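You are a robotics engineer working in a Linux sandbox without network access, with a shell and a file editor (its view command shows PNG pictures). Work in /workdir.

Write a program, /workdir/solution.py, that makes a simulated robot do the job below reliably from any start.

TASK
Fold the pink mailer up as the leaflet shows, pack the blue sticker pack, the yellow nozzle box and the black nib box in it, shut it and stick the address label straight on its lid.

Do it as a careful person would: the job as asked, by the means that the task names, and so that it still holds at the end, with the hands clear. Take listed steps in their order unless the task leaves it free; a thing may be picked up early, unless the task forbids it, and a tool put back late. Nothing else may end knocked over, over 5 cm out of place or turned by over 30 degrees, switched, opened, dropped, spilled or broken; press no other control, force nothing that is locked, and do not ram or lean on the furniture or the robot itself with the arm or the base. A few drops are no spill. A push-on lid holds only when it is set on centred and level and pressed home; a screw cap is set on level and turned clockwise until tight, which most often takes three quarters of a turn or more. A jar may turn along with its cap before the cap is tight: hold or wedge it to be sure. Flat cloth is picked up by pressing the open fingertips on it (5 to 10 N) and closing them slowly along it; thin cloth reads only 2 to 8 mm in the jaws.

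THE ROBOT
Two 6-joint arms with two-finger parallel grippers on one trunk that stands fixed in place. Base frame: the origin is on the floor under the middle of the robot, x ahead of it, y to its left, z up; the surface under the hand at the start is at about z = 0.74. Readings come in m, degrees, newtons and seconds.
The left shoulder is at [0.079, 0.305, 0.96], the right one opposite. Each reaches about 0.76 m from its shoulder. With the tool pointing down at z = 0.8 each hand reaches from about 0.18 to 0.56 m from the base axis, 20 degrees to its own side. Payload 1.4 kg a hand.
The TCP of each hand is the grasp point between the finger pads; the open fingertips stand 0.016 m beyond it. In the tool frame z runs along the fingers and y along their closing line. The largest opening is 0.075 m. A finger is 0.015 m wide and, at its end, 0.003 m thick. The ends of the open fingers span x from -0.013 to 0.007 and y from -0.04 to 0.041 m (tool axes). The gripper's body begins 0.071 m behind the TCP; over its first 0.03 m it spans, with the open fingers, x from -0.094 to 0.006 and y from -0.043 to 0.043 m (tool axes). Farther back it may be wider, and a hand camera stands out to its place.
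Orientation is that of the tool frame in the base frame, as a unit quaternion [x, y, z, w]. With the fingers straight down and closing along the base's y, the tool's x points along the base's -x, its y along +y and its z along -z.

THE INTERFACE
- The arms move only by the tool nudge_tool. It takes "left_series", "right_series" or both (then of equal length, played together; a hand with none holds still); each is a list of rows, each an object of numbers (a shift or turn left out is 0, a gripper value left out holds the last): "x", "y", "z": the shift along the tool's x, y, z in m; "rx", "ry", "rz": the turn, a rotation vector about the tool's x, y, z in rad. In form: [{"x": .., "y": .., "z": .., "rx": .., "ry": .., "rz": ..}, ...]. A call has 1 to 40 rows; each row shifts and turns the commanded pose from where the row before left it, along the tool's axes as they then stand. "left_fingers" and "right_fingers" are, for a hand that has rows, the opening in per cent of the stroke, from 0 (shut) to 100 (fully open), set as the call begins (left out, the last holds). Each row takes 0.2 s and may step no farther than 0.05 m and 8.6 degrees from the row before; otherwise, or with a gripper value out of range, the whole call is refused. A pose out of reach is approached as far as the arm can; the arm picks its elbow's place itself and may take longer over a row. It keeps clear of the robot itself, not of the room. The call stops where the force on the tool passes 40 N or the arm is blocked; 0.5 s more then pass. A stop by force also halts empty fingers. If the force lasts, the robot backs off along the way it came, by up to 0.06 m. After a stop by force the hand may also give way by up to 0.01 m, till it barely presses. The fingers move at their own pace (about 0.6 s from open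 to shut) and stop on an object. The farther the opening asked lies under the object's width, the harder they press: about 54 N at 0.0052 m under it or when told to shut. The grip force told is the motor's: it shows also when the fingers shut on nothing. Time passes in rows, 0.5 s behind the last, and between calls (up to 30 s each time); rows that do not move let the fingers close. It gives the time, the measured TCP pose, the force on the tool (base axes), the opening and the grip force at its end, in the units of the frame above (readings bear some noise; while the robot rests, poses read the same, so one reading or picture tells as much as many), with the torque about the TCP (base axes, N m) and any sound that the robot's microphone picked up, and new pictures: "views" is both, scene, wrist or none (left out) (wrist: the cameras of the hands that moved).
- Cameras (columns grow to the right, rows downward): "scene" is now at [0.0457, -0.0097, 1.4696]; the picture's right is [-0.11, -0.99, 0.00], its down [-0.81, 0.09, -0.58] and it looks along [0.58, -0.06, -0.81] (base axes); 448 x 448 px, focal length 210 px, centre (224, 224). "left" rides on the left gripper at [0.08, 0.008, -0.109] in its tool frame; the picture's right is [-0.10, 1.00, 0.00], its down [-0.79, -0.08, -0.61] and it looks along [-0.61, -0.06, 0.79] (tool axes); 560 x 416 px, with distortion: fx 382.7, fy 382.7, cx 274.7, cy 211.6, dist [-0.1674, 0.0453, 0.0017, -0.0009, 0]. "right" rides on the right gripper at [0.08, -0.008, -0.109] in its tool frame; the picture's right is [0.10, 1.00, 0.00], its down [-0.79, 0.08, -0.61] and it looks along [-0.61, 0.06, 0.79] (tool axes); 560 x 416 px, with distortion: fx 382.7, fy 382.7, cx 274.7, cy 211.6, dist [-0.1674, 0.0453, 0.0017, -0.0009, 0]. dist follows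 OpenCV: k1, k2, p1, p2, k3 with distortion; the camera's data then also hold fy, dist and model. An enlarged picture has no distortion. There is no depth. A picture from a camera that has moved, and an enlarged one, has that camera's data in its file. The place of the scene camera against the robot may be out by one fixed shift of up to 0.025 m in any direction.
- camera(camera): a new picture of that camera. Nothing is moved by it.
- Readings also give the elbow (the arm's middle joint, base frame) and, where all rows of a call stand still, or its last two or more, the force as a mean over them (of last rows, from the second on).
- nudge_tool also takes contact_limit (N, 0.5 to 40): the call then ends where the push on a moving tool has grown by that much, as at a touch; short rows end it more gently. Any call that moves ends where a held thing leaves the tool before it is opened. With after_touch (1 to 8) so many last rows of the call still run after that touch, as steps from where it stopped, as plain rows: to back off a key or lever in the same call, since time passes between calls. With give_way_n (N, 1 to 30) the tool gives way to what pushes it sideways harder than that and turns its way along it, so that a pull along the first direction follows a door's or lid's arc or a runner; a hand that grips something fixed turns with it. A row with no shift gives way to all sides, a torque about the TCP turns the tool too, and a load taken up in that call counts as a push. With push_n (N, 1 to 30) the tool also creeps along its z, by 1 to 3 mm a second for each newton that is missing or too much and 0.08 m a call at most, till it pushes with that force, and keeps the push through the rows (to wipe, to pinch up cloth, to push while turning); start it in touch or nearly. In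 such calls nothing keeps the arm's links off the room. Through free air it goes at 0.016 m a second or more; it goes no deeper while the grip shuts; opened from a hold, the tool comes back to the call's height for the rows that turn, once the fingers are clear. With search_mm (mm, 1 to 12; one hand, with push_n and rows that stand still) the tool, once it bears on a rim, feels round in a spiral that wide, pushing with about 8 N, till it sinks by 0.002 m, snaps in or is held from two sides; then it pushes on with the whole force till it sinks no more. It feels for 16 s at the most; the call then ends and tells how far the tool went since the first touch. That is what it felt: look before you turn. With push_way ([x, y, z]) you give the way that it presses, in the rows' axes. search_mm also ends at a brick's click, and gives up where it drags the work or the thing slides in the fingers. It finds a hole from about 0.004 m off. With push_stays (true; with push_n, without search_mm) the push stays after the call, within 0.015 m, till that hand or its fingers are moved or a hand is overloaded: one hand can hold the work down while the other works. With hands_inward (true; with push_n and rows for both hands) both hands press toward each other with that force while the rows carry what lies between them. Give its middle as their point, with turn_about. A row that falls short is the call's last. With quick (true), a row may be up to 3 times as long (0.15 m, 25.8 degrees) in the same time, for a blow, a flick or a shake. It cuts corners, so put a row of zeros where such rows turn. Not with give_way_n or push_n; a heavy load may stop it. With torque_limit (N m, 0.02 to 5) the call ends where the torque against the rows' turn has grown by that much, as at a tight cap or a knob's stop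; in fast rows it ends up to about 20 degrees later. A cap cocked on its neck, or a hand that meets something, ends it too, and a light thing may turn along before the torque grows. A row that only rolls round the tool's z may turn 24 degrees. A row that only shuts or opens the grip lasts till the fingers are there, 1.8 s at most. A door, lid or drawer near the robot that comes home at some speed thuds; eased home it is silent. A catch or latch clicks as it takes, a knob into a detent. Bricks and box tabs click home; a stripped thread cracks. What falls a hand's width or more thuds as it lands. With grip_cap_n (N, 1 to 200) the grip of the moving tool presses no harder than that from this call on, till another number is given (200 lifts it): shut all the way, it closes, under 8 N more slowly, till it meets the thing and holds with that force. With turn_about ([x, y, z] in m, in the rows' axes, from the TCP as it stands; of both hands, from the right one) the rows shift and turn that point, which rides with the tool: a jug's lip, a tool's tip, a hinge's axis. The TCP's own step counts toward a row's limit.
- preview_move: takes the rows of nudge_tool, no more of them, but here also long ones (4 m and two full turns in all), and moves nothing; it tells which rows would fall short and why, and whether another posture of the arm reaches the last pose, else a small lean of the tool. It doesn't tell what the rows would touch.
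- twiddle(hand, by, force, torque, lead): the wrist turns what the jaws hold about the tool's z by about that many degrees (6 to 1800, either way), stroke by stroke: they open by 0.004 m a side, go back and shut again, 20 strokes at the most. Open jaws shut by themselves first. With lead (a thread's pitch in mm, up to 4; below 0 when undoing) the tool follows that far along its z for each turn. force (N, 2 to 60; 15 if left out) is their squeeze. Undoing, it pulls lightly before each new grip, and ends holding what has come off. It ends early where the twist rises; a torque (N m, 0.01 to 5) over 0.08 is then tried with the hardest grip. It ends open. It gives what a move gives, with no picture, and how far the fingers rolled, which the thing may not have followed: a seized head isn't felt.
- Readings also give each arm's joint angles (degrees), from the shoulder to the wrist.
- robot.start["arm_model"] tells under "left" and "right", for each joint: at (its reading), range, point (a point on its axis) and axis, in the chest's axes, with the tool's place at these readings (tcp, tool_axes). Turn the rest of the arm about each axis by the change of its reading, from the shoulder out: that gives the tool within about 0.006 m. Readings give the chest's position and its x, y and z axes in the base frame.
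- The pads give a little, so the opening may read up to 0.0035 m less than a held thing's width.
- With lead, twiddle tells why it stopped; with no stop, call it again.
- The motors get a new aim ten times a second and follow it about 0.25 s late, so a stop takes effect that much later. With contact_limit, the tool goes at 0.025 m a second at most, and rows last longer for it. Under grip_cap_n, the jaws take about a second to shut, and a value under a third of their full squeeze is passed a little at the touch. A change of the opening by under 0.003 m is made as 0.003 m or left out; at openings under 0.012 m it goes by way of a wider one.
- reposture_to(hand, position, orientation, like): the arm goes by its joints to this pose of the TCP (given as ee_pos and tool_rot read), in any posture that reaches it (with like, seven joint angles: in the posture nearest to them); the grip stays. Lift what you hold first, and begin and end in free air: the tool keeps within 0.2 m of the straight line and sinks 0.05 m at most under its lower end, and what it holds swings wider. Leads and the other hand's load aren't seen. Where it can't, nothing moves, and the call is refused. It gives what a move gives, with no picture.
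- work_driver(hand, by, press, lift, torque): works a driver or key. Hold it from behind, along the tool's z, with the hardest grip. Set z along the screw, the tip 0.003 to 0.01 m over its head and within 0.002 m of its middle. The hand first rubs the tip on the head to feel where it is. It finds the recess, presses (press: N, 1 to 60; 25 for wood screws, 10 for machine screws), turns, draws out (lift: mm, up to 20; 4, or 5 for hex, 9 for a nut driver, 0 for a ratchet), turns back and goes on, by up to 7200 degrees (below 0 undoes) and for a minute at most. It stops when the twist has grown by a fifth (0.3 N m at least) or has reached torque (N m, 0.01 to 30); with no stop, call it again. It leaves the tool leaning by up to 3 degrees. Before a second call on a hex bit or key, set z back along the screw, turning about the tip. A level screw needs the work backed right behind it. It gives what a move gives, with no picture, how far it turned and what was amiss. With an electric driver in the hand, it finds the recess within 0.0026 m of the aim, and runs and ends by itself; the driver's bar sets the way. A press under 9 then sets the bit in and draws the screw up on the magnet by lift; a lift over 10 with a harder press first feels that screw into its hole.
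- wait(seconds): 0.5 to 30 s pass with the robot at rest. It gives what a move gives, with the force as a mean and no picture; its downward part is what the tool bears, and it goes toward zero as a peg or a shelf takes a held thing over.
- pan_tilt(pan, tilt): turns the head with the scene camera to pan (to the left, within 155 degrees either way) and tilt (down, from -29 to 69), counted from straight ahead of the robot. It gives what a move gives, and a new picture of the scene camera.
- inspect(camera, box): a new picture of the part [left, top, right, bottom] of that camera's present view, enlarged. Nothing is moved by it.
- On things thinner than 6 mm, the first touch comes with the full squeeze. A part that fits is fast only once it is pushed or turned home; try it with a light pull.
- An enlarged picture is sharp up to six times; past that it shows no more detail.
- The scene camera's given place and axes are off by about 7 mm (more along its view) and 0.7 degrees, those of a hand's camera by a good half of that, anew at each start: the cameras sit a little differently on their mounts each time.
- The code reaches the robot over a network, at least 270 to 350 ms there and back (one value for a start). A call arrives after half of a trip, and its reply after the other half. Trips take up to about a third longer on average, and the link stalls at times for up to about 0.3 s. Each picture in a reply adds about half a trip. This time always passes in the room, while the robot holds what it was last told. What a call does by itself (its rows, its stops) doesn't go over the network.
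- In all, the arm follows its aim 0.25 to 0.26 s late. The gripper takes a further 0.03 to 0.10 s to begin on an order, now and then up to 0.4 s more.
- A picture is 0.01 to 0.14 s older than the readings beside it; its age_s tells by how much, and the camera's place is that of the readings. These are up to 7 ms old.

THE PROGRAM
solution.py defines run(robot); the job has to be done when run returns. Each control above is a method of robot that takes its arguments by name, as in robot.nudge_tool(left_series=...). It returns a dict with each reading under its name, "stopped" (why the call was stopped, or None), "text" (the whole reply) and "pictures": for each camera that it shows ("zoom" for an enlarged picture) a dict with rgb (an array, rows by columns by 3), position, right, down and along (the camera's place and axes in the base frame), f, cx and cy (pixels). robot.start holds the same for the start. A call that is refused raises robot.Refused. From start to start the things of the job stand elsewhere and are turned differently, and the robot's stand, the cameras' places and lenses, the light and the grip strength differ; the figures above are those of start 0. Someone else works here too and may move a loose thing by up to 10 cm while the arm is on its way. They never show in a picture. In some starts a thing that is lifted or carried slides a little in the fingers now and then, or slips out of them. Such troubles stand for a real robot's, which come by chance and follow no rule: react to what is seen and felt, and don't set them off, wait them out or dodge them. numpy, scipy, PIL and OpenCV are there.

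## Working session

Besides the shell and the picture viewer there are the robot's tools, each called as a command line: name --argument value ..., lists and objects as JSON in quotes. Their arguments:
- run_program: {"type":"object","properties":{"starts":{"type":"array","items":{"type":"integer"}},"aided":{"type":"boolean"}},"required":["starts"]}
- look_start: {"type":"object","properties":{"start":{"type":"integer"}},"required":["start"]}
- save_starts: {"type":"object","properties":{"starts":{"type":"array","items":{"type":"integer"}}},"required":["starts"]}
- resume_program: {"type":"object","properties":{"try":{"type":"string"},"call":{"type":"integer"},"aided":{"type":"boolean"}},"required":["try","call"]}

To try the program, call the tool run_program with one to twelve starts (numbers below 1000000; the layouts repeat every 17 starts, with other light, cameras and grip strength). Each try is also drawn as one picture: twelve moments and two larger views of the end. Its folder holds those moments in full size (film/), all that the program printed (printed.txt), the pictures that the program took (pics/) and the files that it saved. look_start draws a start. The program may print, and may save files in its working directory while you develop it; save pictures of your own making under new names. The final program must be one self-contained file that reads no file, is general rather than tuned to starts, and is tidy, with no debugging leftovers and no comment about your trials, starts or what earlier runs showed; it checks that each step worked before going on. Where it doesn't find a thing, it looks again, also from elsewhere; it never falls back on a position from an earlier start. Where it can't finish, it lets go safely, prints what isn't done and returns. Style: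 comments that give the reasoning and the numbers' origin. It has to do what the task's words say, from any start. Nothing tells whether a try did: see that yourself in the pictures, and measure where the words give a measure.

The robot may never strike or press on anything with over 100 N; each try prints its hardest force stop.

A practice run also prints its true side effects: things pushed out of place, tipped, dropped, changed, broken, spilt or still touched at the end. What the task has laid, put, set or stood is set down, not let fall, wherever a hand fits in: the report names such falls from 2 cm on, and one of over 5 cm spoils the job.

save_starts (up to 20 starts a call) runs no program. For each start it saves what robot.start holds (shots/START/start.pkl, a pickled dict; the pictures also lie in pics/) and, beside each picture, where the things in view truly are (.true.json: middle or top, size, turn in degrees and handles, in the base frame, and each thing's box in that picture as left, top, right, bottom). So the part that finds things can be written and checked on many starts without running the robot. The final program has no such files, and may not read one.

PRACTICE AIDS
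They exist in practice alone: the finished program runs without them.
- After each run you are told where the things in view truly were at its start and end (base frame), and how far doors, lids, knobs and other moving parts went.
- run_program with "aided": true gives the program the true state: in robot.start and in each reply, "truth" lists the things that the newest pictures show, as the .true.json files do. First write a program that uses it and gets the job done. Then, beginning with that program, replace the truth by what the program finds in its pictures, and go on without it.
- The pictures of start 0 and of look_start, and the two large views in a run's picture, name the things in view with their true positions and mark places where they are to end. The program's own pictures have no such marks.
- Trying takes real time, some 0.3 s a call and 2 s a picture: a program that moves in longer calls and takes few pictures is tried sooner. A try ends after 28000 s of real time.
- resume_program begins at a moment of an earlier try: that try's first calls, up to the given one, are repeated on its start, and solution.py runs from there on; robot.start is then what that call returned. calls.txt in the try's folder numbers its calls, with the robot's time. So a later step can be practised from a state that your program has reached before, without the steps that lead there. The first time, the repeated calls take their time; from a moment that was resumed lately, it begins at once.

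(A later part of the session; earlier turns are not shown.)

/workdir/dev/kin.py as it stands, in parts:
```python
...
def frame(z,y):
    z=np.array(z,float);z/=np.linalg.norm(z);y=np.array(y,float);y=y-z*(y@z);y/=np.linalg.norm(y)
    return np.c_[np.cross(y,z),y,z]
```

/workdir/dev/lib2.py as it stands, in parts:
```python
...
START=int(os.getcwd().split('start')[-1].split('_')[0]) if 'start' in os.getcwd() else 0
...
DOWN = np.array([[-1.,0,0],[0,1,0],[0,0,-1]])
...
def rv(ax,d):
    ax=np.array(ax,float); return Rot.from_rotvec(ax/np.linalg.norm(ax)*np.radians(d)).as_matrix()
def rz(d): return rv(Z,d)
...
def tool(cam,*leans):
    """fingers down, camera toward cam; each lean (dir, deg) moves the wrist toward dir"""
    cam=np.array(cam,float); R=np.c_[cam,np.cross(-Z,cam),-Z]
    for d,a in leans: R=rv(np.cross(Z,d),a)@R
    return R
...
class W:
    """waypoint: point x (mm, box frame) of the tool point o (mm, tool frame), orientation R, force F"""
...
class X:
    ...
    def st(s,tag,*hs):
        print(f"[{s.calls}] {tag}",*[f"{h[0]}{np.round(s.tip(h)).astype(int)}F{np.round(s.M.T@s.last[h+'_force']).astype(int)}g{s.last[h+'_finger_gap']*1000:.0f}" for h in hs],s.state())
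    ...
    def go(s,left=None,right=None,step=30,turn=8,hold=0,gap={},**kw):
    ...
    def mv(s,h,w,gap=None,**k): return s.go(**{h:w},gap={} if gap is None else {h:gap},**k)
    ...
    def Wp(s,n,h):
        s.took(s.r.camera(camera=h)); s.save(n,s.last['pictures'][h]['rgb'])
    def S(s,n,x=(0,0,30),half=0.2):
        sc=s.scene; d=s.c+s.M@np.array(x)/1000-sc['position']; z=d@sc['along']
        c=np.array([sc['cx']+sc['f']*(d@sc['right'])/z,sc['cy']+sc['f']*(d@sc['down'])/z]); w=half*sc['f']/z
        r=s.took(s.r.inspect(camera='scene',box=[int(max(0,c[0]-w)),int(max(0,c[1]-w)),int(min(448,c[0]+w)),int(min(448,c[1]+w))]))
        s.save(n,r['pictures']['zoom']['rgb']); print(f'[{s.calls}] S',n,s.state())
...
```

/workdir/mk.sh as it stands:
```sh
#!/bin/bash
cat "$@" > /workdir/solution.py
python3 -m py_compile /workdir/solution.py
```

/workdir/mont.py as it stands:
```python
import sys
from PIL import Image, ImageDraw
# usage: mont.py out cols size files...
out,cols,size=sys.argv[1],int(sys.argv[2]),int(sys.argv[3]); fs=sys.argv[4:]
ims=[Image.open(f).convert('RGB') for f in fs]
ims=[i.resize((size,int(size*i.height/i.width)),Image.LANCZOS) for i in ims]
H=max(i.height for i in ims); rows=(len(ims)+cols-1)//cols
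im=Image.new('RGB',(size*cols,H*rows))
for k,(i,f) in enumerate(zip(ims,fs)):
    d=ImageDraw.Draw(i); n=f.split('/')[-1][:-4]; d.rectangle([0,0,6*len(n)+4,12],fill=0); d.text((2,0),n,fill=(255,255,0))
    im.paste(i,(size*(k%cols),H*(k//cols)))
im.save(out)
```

```bash
cd /workdir; for r in runs/018*; do echo $r; cat $r/log.txt; done
```

```text
runs/018_start24
[7] touch [ -16.9 -134.4   -0. ] [ -5. -10.  22.] [-27.  35.  -1.]  | -3,10,-0 y0 t0
[8] drag [ -22.  -147.    -1.8] [ -5. -13.  22.] [-28.  31.  -2.]  | -3,11,-0 y0 t0
[9] pre [ -10.8 -125.1   -1.8] [ -9. -16.  19.] [-25.  31.  -4.]  | -3,11,-0 y0 t0
[10] 0 [ -18.7 -123.7   10.2] [ -9. -22.  20.] [-25.  31.  -4.]  | -3,11,-0 y0 t0
[11] 3 [ -19.2 -123.6   11.8] [ -8. -20.  14.] [-25.  31.  -4.]  | -3,11,-0 y0 t0
[12] 8 [ -21.7 -125.2   15.7] [ -6. -16.  12.] [-25.  31.  -4.]  | -3,11,-0 y0 t0
[13] 12 [ -24.3 -127.    19.9] [ -8. -18.   9.] [-25.  31.  -4.]  | -3,11,-0 y0 t0
[14] 16 [ -28.1 -128.2   24.3] [ -8. -19.   8.] [-25.  31.  -4.]  | -3,11,-0 y0 t0
[15] 22 [ -31.3 -130.2   30. ] [ -6. -15.   7.] [-25.  31.  -4.]  | -3,11,-0 y0 t0
[16] 30 [ -31.8 -129.9   37. ] [ -7. -16.   3.] [-25.  32.  -5.]  | -3,11,-0 y0 t0
[17] 40 [ -2.1 -79.4  45.7] [ 1.  1. -0.] [-24.  32.  -5.]  | -3,11,-0 y0 t0
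runs/018_start41
[7] touch [ -40.9 -158.5   -3.8] [ 1. -2. 15.] [-26.  23.  -1.]  | 0,0,-0 y0 t0
[8] drag [ -41.2 -158.8   -3.8] [ 0. -5. 14.] [-25.   7.  -2.]  | -1,-9,-0 y-1 t0
[9] pre [ -39.8 -153.2   -3.5] [ -1. -13.   7.] [-18.  -2.  -5.]  | 1,-15,-0 y-1 t0
[10] 0 [ -43.1 -149.5   -1.2] [ -1. -16.  -4.] [-19.  -2.  -5.]  | 1,-15,-0 y-1 t0
[11] 3 [ -45.7 -146.5    1.7] [  0. -10.  -7.] [-18.  -3.  -5.]  | 2,-15,-0 y-1 t0
[12] 8 [ -47.  -146.2    7. ] [  1. -10. -10.] [-17.  -8.  -5.]  | 2,-19,-0 y-2 t0
[13] 12 [ -48.5 -146.2   10.3] [  0. -10. -11.] [-16. -10.  -5.]  | 3,-21,-0 y-3 t0
[14] 16 [ -49.9 -148.8   14.5] [  1. -12. -11.] [-15. -12.  -4.]  | 3,-23,-0 y-3 t0
[15] 22 [ -52.  -150.4   20. ] [  0. -12. -13.] [-14. -15.  -4.]  | 4,-25,-0 y-3 t0
[16] 30 [ -53.7 -154.4   25.3] [  0. -11. -14.] [-13. -18.  -3.]  | 4,-28,-0 y-4 t0
[17] 40 [ -57.5 -158.7   32.1] [  0. -15. -16.] [-13. -18.  -3.]  | 5,-29,-0 y-4 t0
[18] 50 [ -60.9 -161.7   37.9] [  0. -16. -16.] [-13. -18.  -3.]  | 5,-29,-0 y-4 t0
[19] 60 [ -63.9 -165.1   44.1] [ -0. -22. -14.] [-14. -18.  -2.]  | 5,-29,-0 y-4 t0
runs/018_start58
[7] touch [ -21.2 -134.6    4.8] [ -7. -11.  27.] [-28.  35.  -1.]  | -3,12,-0 y0 t0
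[8] drag [ -23.8 -141.4    4.6] [ -7. -13.  25.] [-29.  30.  -2.]  | -3,12,-0 y0 t0
[9] pre [ -19.7 -113.9   10. ] [-12. -22.  22.] [-26.  30.  -4.]  | -3,12,-0 y0 t0
  !! left hand out of reach, approached as far as the arm can: row 6 (row 6: the arm would meet the other arm; short by 0.004 m and 0.0 degrees)
  !! stopped in row 6 (right hand): the force on the tool passed its limit at 40 N (the readings are from after the stop) (hand on the other arm); the commanded pose is now the measured one
[10] 0 [-21.  -96.7  15.2] [-0.  0.  1.] [-33.  35.   3.]  | -4,11,-0 y0 t0
  !! stopped in row 14 (left hand): the arm was blocked (hand on the other arm); the commanded pose is now the measured one
[11] 3 [ -27.2 -101.6   21.4] [-0. -1.  2.] [-34.  38.   3.]  | -3,13,-0 y0 t0
  !! stopped in row 11 (left hand): the arm was blocked (hand on the other arm); the commanded pose is now the measured one
[12] 8 [ -30.  -103.1   25.5] [-1. -1.  1.] [-33.  40.   3.]  | -3,13,-0 y0 t0
  !! stopped in row 11 (left hand): the arm was blocked (hand on the other arm); the commanded pose is now the measured one
[13] 12 [ -30.3 -100.8   29.3] [-1. -1.  1.] [-32.  41.   3.]  | -2,12,-0 y0 t0
  !! stopped in row 11 (left hand): the arm was blocked (hand on the other arm); the commanded pose is now the measured one
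[14] 16 [-28.8 -95.8  32.6] [-2. -2.  0.] [-31.  40.   3.]  | -2,12,-0 y0 t0
  !! the right forearm leant on something, up to 6 N
  !! stopped in row 8 (left hand): the arm was blocked (hand on the other arm); the commanded pose is now the measured one
[15] 22 [-30.5 -95.8  35.8] [-2. -2.  0.] [-31.  41.   3.]  | -1,11,-0 y0 t0
  !! the right forearm leant on something, up to 8 N
  !! stopped in row 7 (left hand): the arm was blocked (forearm on the other arm); the commanded pose is now the measured one
[16] 30 [-31.7 -96.4  38.9] [-1. -2.  1.] [-30.  40.   3.]  | 0,10,-0 y0 t0
  !! the right forearm leant on something, up to 6 N
  !! stopped in row 5 (left hand): the arm was blocked (forearm on the other arm); the commanded pose is now the measured one
[17] 40 [-32.3 -97.7  40.6] [1. 1. 0.] [-29.  40.   3.]  | 0,10,-0 y0 t0
  !! the right forearm leant on something, up to 6 N
  !! stopped in row 5 (left hand): the arm was blocked (forearm on the other arm); the commanded pose is now the measured one
[18] 50 [-33.6 -99.9  43. ] [-1. -3. -0.] [-28.  40.   3.]  | 0,10,-0 y0 t0
  !! left hand out of reach, approached as far as the arm can: row 3 (row 3: the arm would meet the other arm; short by 0.004 m and 0.0 degrees)
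  !! the right forearm leant on something, up to 6 N
[19] 60 [ -34.9 -100.7   45.4] [-3. -5.  1.] [-26.  38.   2.]  | 0,10,-0 y0 t0
runs/018_start7
[7] touch [ -22.3 -133.     4.5] [ -3. -10.  21.] [-27.  34.  -1.]  | -2,10,-0 y0 t0
[8] drag [ -28.  -145.     2.5] [ -2. -12.  20.] [-28.  30.  -2.]  | -2,10,-0 y0 t0
[9] pre [ -24.5 -117.4    7. ] [ -9. -20.  13.] [-25.  28.  -5.]  | -2,10,-0 y0 t0
[10] 0 [ -32.9 -112.5   17.3] [ -8. -30.  14.] [-25.  28.  -5.]  | -2,10,-0 y0 t0
[11] 3 [ -32.7 -112.8   18.5] [ -7. -27.  10.] [-25.  28.  -5.]  | -2,10,-0 y0 t0
[12] 8 [ -34.6 -114.1   21.8] [ -4. -24.   7.] [-25.  28.  -5.]  | -2,10,-0 y0 t0
[13] 12 [ -36.6 -115.7   25.4] [ -5. -21.   5.] [-25.  28.  -5.]  | -2,10,-0 y0 t0
[14] 16 [ -40.1 -118.    30.1] [ -5. -19.   4.] [-25.  28.  -5.]  | -2,10,-0 y0 t0
  !! stopped in row 3 (right hand): the force on the tool passed its limit at 40 N (the readings are from after the stop); the commanded pose is now the measured one
[15] 22 [ -35.1 -101.9   35.5] [1. 0. 1.] [-32.  32.   2.]  | -2,1,-0 y0 t0
  !! stopped in row 26 (left hand): the arm was blocked (hand on the other arm); the commanded pose is now the measured one
[16] 30 [-13.3 -62.8  47.4] [ 2. -0.  1.] [-29.  23.   2.]  | 1,-7,-0 y0 t0
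```

```bash
cd /workdir
cat > dev/e9.py <<'EOF'
def run(robot):
    b=X(robot); keep=[]
    def base(p,R): return W(b.M.T@(np.array(p)-b.c)*1000,b.M.T@R,o=(0,0,0))
    def pic(r,key,h):
        keep.append(dict(key=key,h=h,pic=r['pictures'][key],r={k:v for k,v in b.last.items() if k!='pictures'},cmd=dict(b.cmd)))
        pickle.dump((keep,robot.start),open('keep.pkl','wb'))
    if START<17:
        sc=b.scene; al=np.array(sc['along'])
        b.go(left=base((0.3,0.4,0.95),DOWN),right=base((0.3,-0.4,0.95),DOWN),gap={'left':75,'right':0})
        for n,(p,z,y) in enumerate([((0.40,-0.05,0.95),(0,-1,0),al),((0.40,-0.05,0.95),(0,-1,0),np.cross(al,(0,-1,0))),((0.40,-0.05,0.95),(0,-1,0),(0,0,-1))]):
            R=frame(z,y)
            if R[2,0]<-0.1 or (n==0 and R[0,0]>0): R=frame(z,-np.array(y))
            b.mv('left',base(p,R),hold=1)
            c=np.array(p)-0.1*R[:,2]; b.S('hand',b.M.T@(c-b.c)*1000,0.2); pic(b.last,'zoom','left')
        b.go(left=base((0.40,0.1,0.85),DOWN),hold=1)
        b.go(right=base((0.40,-0.2,0.95),frame((0,1,0),(1,0,0))@rv(V,37)),hold=1); b.Wp('side','right'); pic(b.last,'right','right')
        b.go(left=base((0.40,0.1,0.85),rz(-90)@DOWN),hold=1); b.Wp('side','right'); pic(b.last,'right','right')
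    else:
        for h,s in (('left',-1),('right',1)):
            for x,R in [((s*90,-60,130),tool(-V)),((s*90,-60,60),tool(-V)),((s*160,-60,100),tool(-V,(s*U,20))),((s*90,40,100),tool(-V,(-V,25))),((s*100,60,80),tool(-V)),((s*90,-90,100),tool(s*U)),((s*90,-90,100),tool(s*U,(-V,15))),
                        ((s*90,-20,100),tool(s*U-V,(s*U,30))),((s*20,-60,120),tool(-V,(s*U,40))),((s*90,-60,130),tool(-V))]:
                b.mv(h,W(x,R),hold=1,views='wrist'); pic(b.last,h,h)
            for F in ((0,0,-8),(0,0,-25),(-s*8,0,-25),(0,8,-25),(0,-8,-25)):
                if F==(0,0,-8): b.mv(h,W((s*85,-45,20),tool(-V)),gap=0)
                b.mv(h,W((s*85,-45,3),tool(-V),F),step=6,hold=1,views='wrist'); pic(b.last,h,h); b.st(F,h)
            b.mv(h,W((s*85,-45,30),tool(-V)),step=10); b.mv(h,W((s*300,-50,200),tool(-V)))
EOF
./mk.sh dev/kin.py dev/lib2.py dev/prim.py dev/e9.py; python3 -c "import ast;ast.parse(open('solution.py').read())"
```

```text
(no output)
```

run_program --starts '[7,24,41]' --aided true

```text
start 7: the program ran to its end; ended at 21 s after 12 calls; force stops 0; side effects: none; picture: runs/019_start7/film.png
truly, at the start (base frame, m): pink mailer middle [0.413, -0.044, 0.741], turned -105.0 degrees; blue sticker pack middle [0.563, -0.487, 0.756], turned 86.0 degrees; pink mailer inside top [0.417, -0.046, 0.743], turned -105.0 degrees; yellow nozzle box middle [0.478, -0.48, 0.756], turned 86.0 degrees; black nib box middle [0.648, -0.494, 0.756], turned 86.0 degrees; address label middle [0.404, 0.274, 0.815], turned -82.0 degrees; pink mailer right inner wall middle [0.356, -0.253, 0.741], turned to 0.0 degrees (shut 90.0, open 0.0); label feeder middle [0.442, 0.279, 0.777], turned -82.0 degrees; pink mailer right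 wall top middle [0.366, -0.216, 0.741], turned to 0.0 degrees (shut 90.0, open 0.0); pink mailer right front ear middle [0.284, -0.143, 0.741], turned to -0.0 degrees (shut 90.0, open 0.0); pink mailer right outer wall middle [0.377, -0.179, 0.741], turned to 0.0 degrees (shut 90.0, open 0.0); pink mailer right back ear middle [0.474, -0.194, 0.741], turned to 0.0 degrees (shut 90.0, open 0.0); pink mailer left inner wall middle [0.469, 0.164, 0.741], turned to 0.0 degrees (shut 90.0, open 0.0); pink mailer left front ear middle [0.352, 0.105, 0.741], turned to -0.0 degrees (shut 90.0, open 0.0); pink mailer front wall middle [0.317, -0.019, 0.741], turned to 0.0 degrees (shut 90.0, open 0.0); pink mailer left wall top middle [0.459, 0.127, 0.741], turned to 0.0 degrees (shut 90.0, open 0.0)
truly, at the end (base frame, m): pink mailer middle [0.413, -0.044, 0.741], turned -105.0 degrees; blue sticker pack middle [0.563, -0.487, 0.756], turned 86.0 degrees; pink mailer inside top [0.417, -0.046, 0.743], turned -105.0 degrees; yellow nozzle box middle [0.478, -0.48, 0.756], turned 86.0 degrees; black nib box middle [0.648, -0.494, 0.756], turned 86.0 degrees; address label middle [0.404, 0.274, 0.815], turned -82.0 degrees; pink mailer left outer wall middle [0.449, 0.09, 0.741], turned to 0.0 degrees (shut 90.0, open 0.0); pink mailer left front ear middle [0.352, 0.105, 0.741], turned to -0.0 degrees (shut 90.0, open 0.0); pink mailer left wall top middle [0.459, 0.127, 0.741], turned to 0.0 degrees (shut 90.0, open 0.0); pink mailer left inner wall middle [0.469, 0.164, 0.741], turned to 0.0 degrees (shut 90.0, open 0.0); pink mailer front wall middle [0.317, -0.019, 0.741], turned to 0.0 degrees (shut 90.0, open 0.0); pink mailer left back ear middle [0.541, 0.054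, 0.741], turned to 0.0 degrees (shut 90.0, open 0.0); label feeder middle [0.442, 0.279, 0.777], turned -82.0 degrees; pink mailer back wall middle [0.509, -0.07, 0.741], turned to -0.0 degrees (shut 90.0, open 0.0); pink mailer right inner wall middle [0.356, -0.253, 0.741], turned to 0.0 degrees (shut 90.0, open 0.0); pink mailer right wall top middle [0.366, -0.216, 0.741], turned to 0.0 degrees (shut 90.0, open 0.0)
truly, parts that move: pink mailer right inner wall turns from 90 (shut) to 0 (open) degrees: 0 at the start, 0 to 0 on the way, 0 at the end; pink mailer right wall top turns from 90 (shut) to 0 (open) degrees: 0 at the start, 0 to 0 on the way, 0 at the end; pink mailer right front ear turns from 90 (shut) to 0 (open) degrees: -0 at the start, -0 to -0 on the way, -0 at the end; pink mailer right outer wall turns from 90 (shut) to 0 (open) degrees: 0 at the start, 0 to 0 on the way, 0 at the end; pink mailer right back ear turns from 90 (shut) to 0 (open) degrees: 0 at the start, 0 to 0 on the way, 0 at the end; pink mailer left inner wall turns from 90 (shut) to 0 (open) degrees: 0 at the start, 0 to 0 on the way, 0 at the end; pink mailer left front ear turns from 90 (shut) to 0 (open) degrees: -0 at the start, -0 to -0 on the way, -0 at the end; pink mailer front wall turns from 90 (shut) to 0 (open) degrees: 0 at the start, 0 to 0 on the way, 0 at the end

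start 24: the program ran to its end; ended at 84 s after 36 calls; force stops 0; side effects: none; picture: runs/019_start24/film.png
truly, at the start (base frame, m): pink mailer middle [0.413, -0.045, 0.741], turned -105.0 degrees; blue sticker pack middle [0.563, -0.487, 0.756], turned 85.0 degrees; pink mailer inside top [0.417, -0.046, 0.743], turned -105.0 degrees; yellow nozzle box middle [0.478, -0.481, 0.756], turned 85.0 degrees; black nib box middle [0.648, -0.494, 0.756], turned 85.0 degrees; address label middle [0.404, 0.274, 0.815], turned -82.0 degrees; label feeder middle [0.442, 0.279, 0.777], turned -82.0 degrees; pink mailer left inner wall middle [0.469, 0.164, 0.741], turned to 0.0 degrees (shut 90.0, open 0.0); pink mailer left front ear middle [0.352, 0.105, 0.741], turned to -0.0 degrees (shut 90.0, open 0.0); pink mailer left wall top middle [0.459, 0.127, 0.741], turned to 0.0 degrees (shut 90.0, open 0.0); pink mailer left outer wall middle [0.449, 0.09, 0.741], turned to 0.0 degrees (shut 90.0, open 0.0); order goods board middle [0.563, -0.487, 0.744], turned 85.0 degrees; pink mailer right inner wall middle [0.356, -0.253, 0.741], turned to 0.0 degrees (shut 90.0, open 0.0)
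truly, at the end (base frame, m): pink mailer middle [0.411, -0.044, 0.742], turned -105.0 degrees; blue sticker pack middle [0.563, -0.487, 0.756], turned 85.0 degrees; pink mailer inside top [0.415, -0.045, 0.743], turned -105.0 degrees; yellow nozzle box middle [0.478, -0.481, 0.756], turned 85.0 degrees; black nib box middle [0.648, -0.494, 0.756], turned 85.0 degrees; address label middle [0.404, 0.274, 0.815], turned -82.0 degrees; label feeder middle [0.442, 0.279, 0.777], turned -82.0 degrees; pink mailer right inner wall middle [0.355, -0.252, 0.742], turned to -0.0 degrees (shut 90.0, open 0.0); pink mailer left inner wall middle [0.467, 0.165, 0.742], turned to -0.0 degrees (shut 90.0, open 0.0); pink mailer right wall top middle [0.365, -0.215, 0.742], turned to -0.0 degrees (shut 90.0, open 0.0); pink mailer left wall top middle [0.457, 0.128, 0.742], turned to -0.0 degrees (shut 90.0, open 0.0); pink mailer right outer wall middle [0.375, -0.178, 0.742], turned to 0.0 degrees (shut 90.0, open 0.0); pink mailer left outer wall middle [0.447, 0.09, 0.742], turned to 0.0 degrees (shut 90.0, open 0.0); pink mailer right front ear middle [0.283, -0.143, 0.742], turned to 0.0 degrees (shut 90.0, open 0.0); pink mailer left front ear middle [0.35, 0.106, 0.742], turned to 0.0 degrees (shut 90.0, open 0.0); pink mailer left back ear middle [0.539, 0.055, 0.742], turned to 0.0 degrees (shut 90.0, open 0.0)
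truly, parts that move: pink mailer left inner wall turns from 90 (shut) to 0 (open) degrees: 0 at the start, 0 to 0 on the way, -0 at the end; pink mailer left front ear turns from 90 (shut) to 0 (open) degrees: -0 at the start, -0 to -0 on the way, 0 at the end; pink mailer left wall top turns from 90 (shut) to 0 (open) degrees: 0 at the start, 0 to 0 on the way, -0 at the end; pink mailer left outer wall turns from 90 (shut) to 0 (open) degrees: 0 at the start, 0 to 0 on the way, 0 at the end; pink mailer right inner wall turns from 90 (shut) to 0 (open) degrees: 0 at the start, 0 to 0 on the way, -0 at the end; pink mailer front wall turns from 90 (shut) to 0 (open) degrees: 0 at the start, 0 to 0.1 on the way, 0.1 at the end; pink mailer left back ear turns from 90 (shut) to 0 (open) degrees: 0 at the start, 0 to 0 on the way, 0 at the end; pink mailer back wall turns from 90 (shut) to 0 (open) degrees: -0 at the start, -0 to -0 on the way, -0 at the end

start 41: the program ran to its end; ended at 84 s after 36 calls; force stops 0; side effects: none; picture: runs/019_start41/film.png
truly, at the start (base frame, m): pink mailer middle [0.413, -0.044, 0.741], turned -105.0 degrees; blue sticker pack middle [0.563, -0.487, 0.756], turned 86.0 degrees; pink mailer inside top [0.417, -0.046, 0.743], turned -105.0 degrees; yellow nozzle box middle [0.478, -0.48, 0.756], turned 86.0 degrees; black nib box middle [0.648, -0.494, 0.756], turned 86.0 degrees; address label middle [0.404, 0.274, 0.815], turned -82.0 degrees; label feeder middle [0.442, 0.279, 0.777], turned -82.0 degrees; pink mailer left inner wall middle [0.469, 0.164, 0.741], turned to 0.0 degrees (shut 90.0, open 0.0); pink mailer left front ear middle [0.352, 0.105, 0.741], turned to -0.0 degrees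 (shut 90.0, open 0.0); pink mailer left wall top middle [0.459, 0.127, 0.741], turned to 0.0 degrees (shut 90.0, open 0.0); pink mailer left outer wall middle [0.449, 0.09, 0.741], turned to 0.0 degrees (shut 90.0, open 0.0); pink mailer right inner wall middle [0.356, -0.253, 0.741], turned to 0.0 degrees (shut 90.0, open 0.0)
truly, at the end (base frame, m): pink mailer middle [0.411, -0.044, 0.742], turned -105.0 degrees; blue sticker pack middle [0.563, -0.487, 0.756], turned 86.0 degrees; pink mailer inside top [0.415, -0.045, 0.743], turned -105.0 degrees; yellow nozzle box middle [0.478, -0.48, 0.756], turned 86.0 degrees; black nib box middle [0.648, -0.494, 0.756], turned 86.0 degrees; address label middle [0.404, 0.274, 0.815], turned -82.0 degrees; label feeder middle [0.442, 0.279, 0.777], turned -82.0 degrees; pink mailer right inner wall middle [0.355, -0.253, 0.742], turned to -0.0 degrees (shut 90.0, open 0.0); pink mailer left inner wall middle [0.467, 0.165, 0.742], turned to -0.0 degrees (shut 90.0, open 0.0); pink mailer right wall top middle [0.365, -0.216, 0.742], turned to -0.0 degrees (shut 90.0, open 0.0); pink mailer left wall top middle [0.457, 0.128, 0.742], turned to -0.0 degrees (shut 90.0, open 0.0); pink mailer right outer wall middle [0.375, -0.178, 0.742], turned to 0.0 degrees (shut 90.0, open 0.0); pink mailer left outer wall middle [0.447, 0.09, 0.742], turned to 0.0 degrees (shut 90.0, open 0.0); pink mailer right front ear middle [0.282, -0.143, 0.742], turned to 0.0 degrees (shut 90.0, open 0.0); pink mailer left front ear middle [0.349, 0.106, 0.742], turned to 0.0 degrees (shut 90.0, open 0.0); pink mailer right back ear middle [0.472, -0.194, 0.742], turned to 0.0 degrees (shut 90.0, open 0.0)
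truly, parts that move: pink mailer left inner wall turns from 90 (shut) to 0 (open) degrees: 0 at the start, 0 to 0 on the way, -0 at the end; pink mailer left front ear turns from 90 (shut) to 0 (open) degrees: -0 at the start, -0 to -0 on the way, 0 at the end; pink mailer left wall top turns from 90 (shut) to 0 (open) degrees: 0 at the start, 0 to 0 on the way, -0 at the end; pink mailer left outer wall turns from 90 (shut) to 0 (open) degrees: 0 at the start, 0 to 0 on the way, 0 at the end; pink mailer right inner wall turns from 90 (shut) to 0 (open) degrees: 0 at the start, 0 to 0 on the way, -0 at the end; pink mailer front wall turns from 90 (shut) to 0 (open) degrees: 0 at the start, 0 to 0 on the way, 0 at the end; pink mailer left back ear turns from 90 (shut) to 0 (open) degrees: 0 at the start, 0 to 0 on the way, 0 at the end; pink mailer back wall turns from 90 (shut) to 0 (open) degrees: -0 at the start, -0 to -0 on the way, -0 at the end
```

```bash
cd /workdir; for r in runs/019*; do echo $r; cut -c1-200 $r/log.txt | head -14; done; python3 mont.py pics/m1.png 3 560 runs/019_start7/v_0*.png
```

```text
runs/019_start24
  !! left hand out of reach, approached as far as the arm can: row 4 (row 4: the arm can't take that pose from this posture; short by 0.008 m and 6.0 degrees)
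[12] (0, 0, -8) l[-84 -33   4]F[2 5 2]g0  | 0,0,-0 y0 t0
[13] (0, 0, -25) l[-85 -33   2]F[ 0 -3 14]g0  | 0,0,-0 y0 t0
[14] (8, 0, -25) l[-80 -34   2]F[-7 -3 13]g0  | 0,0,-0 y0 t0
[15] (0, 8, -25) l[-84 -30   2]F[-2 -9 14]g0  | 0,0,-0 y0 t0
[16] (0, -8, -25) l[-84 -37   1]F[ 0  4 18]g0  | 0,0,-0 y0 t0
[30] (0, 0, -8) r[ 87 -46   2]F[ 3 -2  7]g0  | -1,-1,-0 y0 t0
[31] (0, 0, -25) r[ 88 -46   1]F[ 2 -1 21]g0  | -1,-1,-0 y0 t0
[32] (-8, 0, -25) r[ 84 -47   1]F[ 8 -2 20]g0  | -1,-1,-0 y0 t0
[33] (0, 8, -25) r[ 88 -43   1]F[ 3 -7 21]g0  | -1,-1,-0 y0 t0
[34] (0, -8, -25) r[ 89 -51   0]F[ 0  6 20]g0  | -1,-1,-0 y0 t0
runs/019_start41
  !! left hand out of reach, approached as far as the arm can: row 4 (row 4: the arm can't take that pose from this posture; short by 0.008 m and 6.0 degrees)
[12] (0, 0, -8) l[-84 -40   3]F[3 3 8]g0  | 0,0,-0 y0 t0
[13] (0, 0, -25) l[-85 -39   1]F[ 2  3 20]g0  | 0,0,-0 y0 t0
[14] (8, 0, -25) l[-80 -41   2]F[-6 -2 20]g0  | 1,0,-0 y0 t0
[15] (0, 8, -25) l[-85 -38   2]F[-1 -8 19]g0  | 1,0,-0 y0 t0
[16] (0, -8, -25) l[-85 -46   0]F[ 1  7 21]g0  | 1,0,-0 y0 t0
[30] (0, 0, -8) r[ 86 -45   2]F[0 0 7]g0  | 0,-1,-0 y0 t0
[31] (0, 0, -25) r[ 86 -44   1]F[ 1 -1 20]g0  | 0,-1,-0 y0 t0
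[32] (-8, 0, -25) r[ 83 -46   1]F[ 7 -1 19]g0  | 0,-1,-0 y0 t0
[33] (0, 8, -25) r[ 86 -42   1]F[ 2 -8 15]g0  | 0,-1,-0 y0 t0
[34] (0, -8, -25) r[ 88 -51   0]F[ 1  7 19]g0  | 0,-1,-0 y0 t0
runs/019_start7
  !! left hand out of reach, approached as far as the arm can: row 5 (row 5: joint 4 at its end (1 is at the shoulder); short by 0.02 m and 7.0 degrees)
[3] S hand  | 0,0,-0 y0 t0
  !! left hand out of reach, approached as far as the arm can: row 12 (row 12: joint 6 at its end (1 is at the shoulder); short by 0.011 m and 3.0 degrees)
[5] S hand  | 0,0,-0 y0 t0
[7] S hand  | 0,0,-0 y0 t0
  !! right hand out of reach, approached as far as the arm can: row 4 (row 4: joint 4 at its end (1 is at the shoulder); short by 0.012 m and 8.0 degrees)
```

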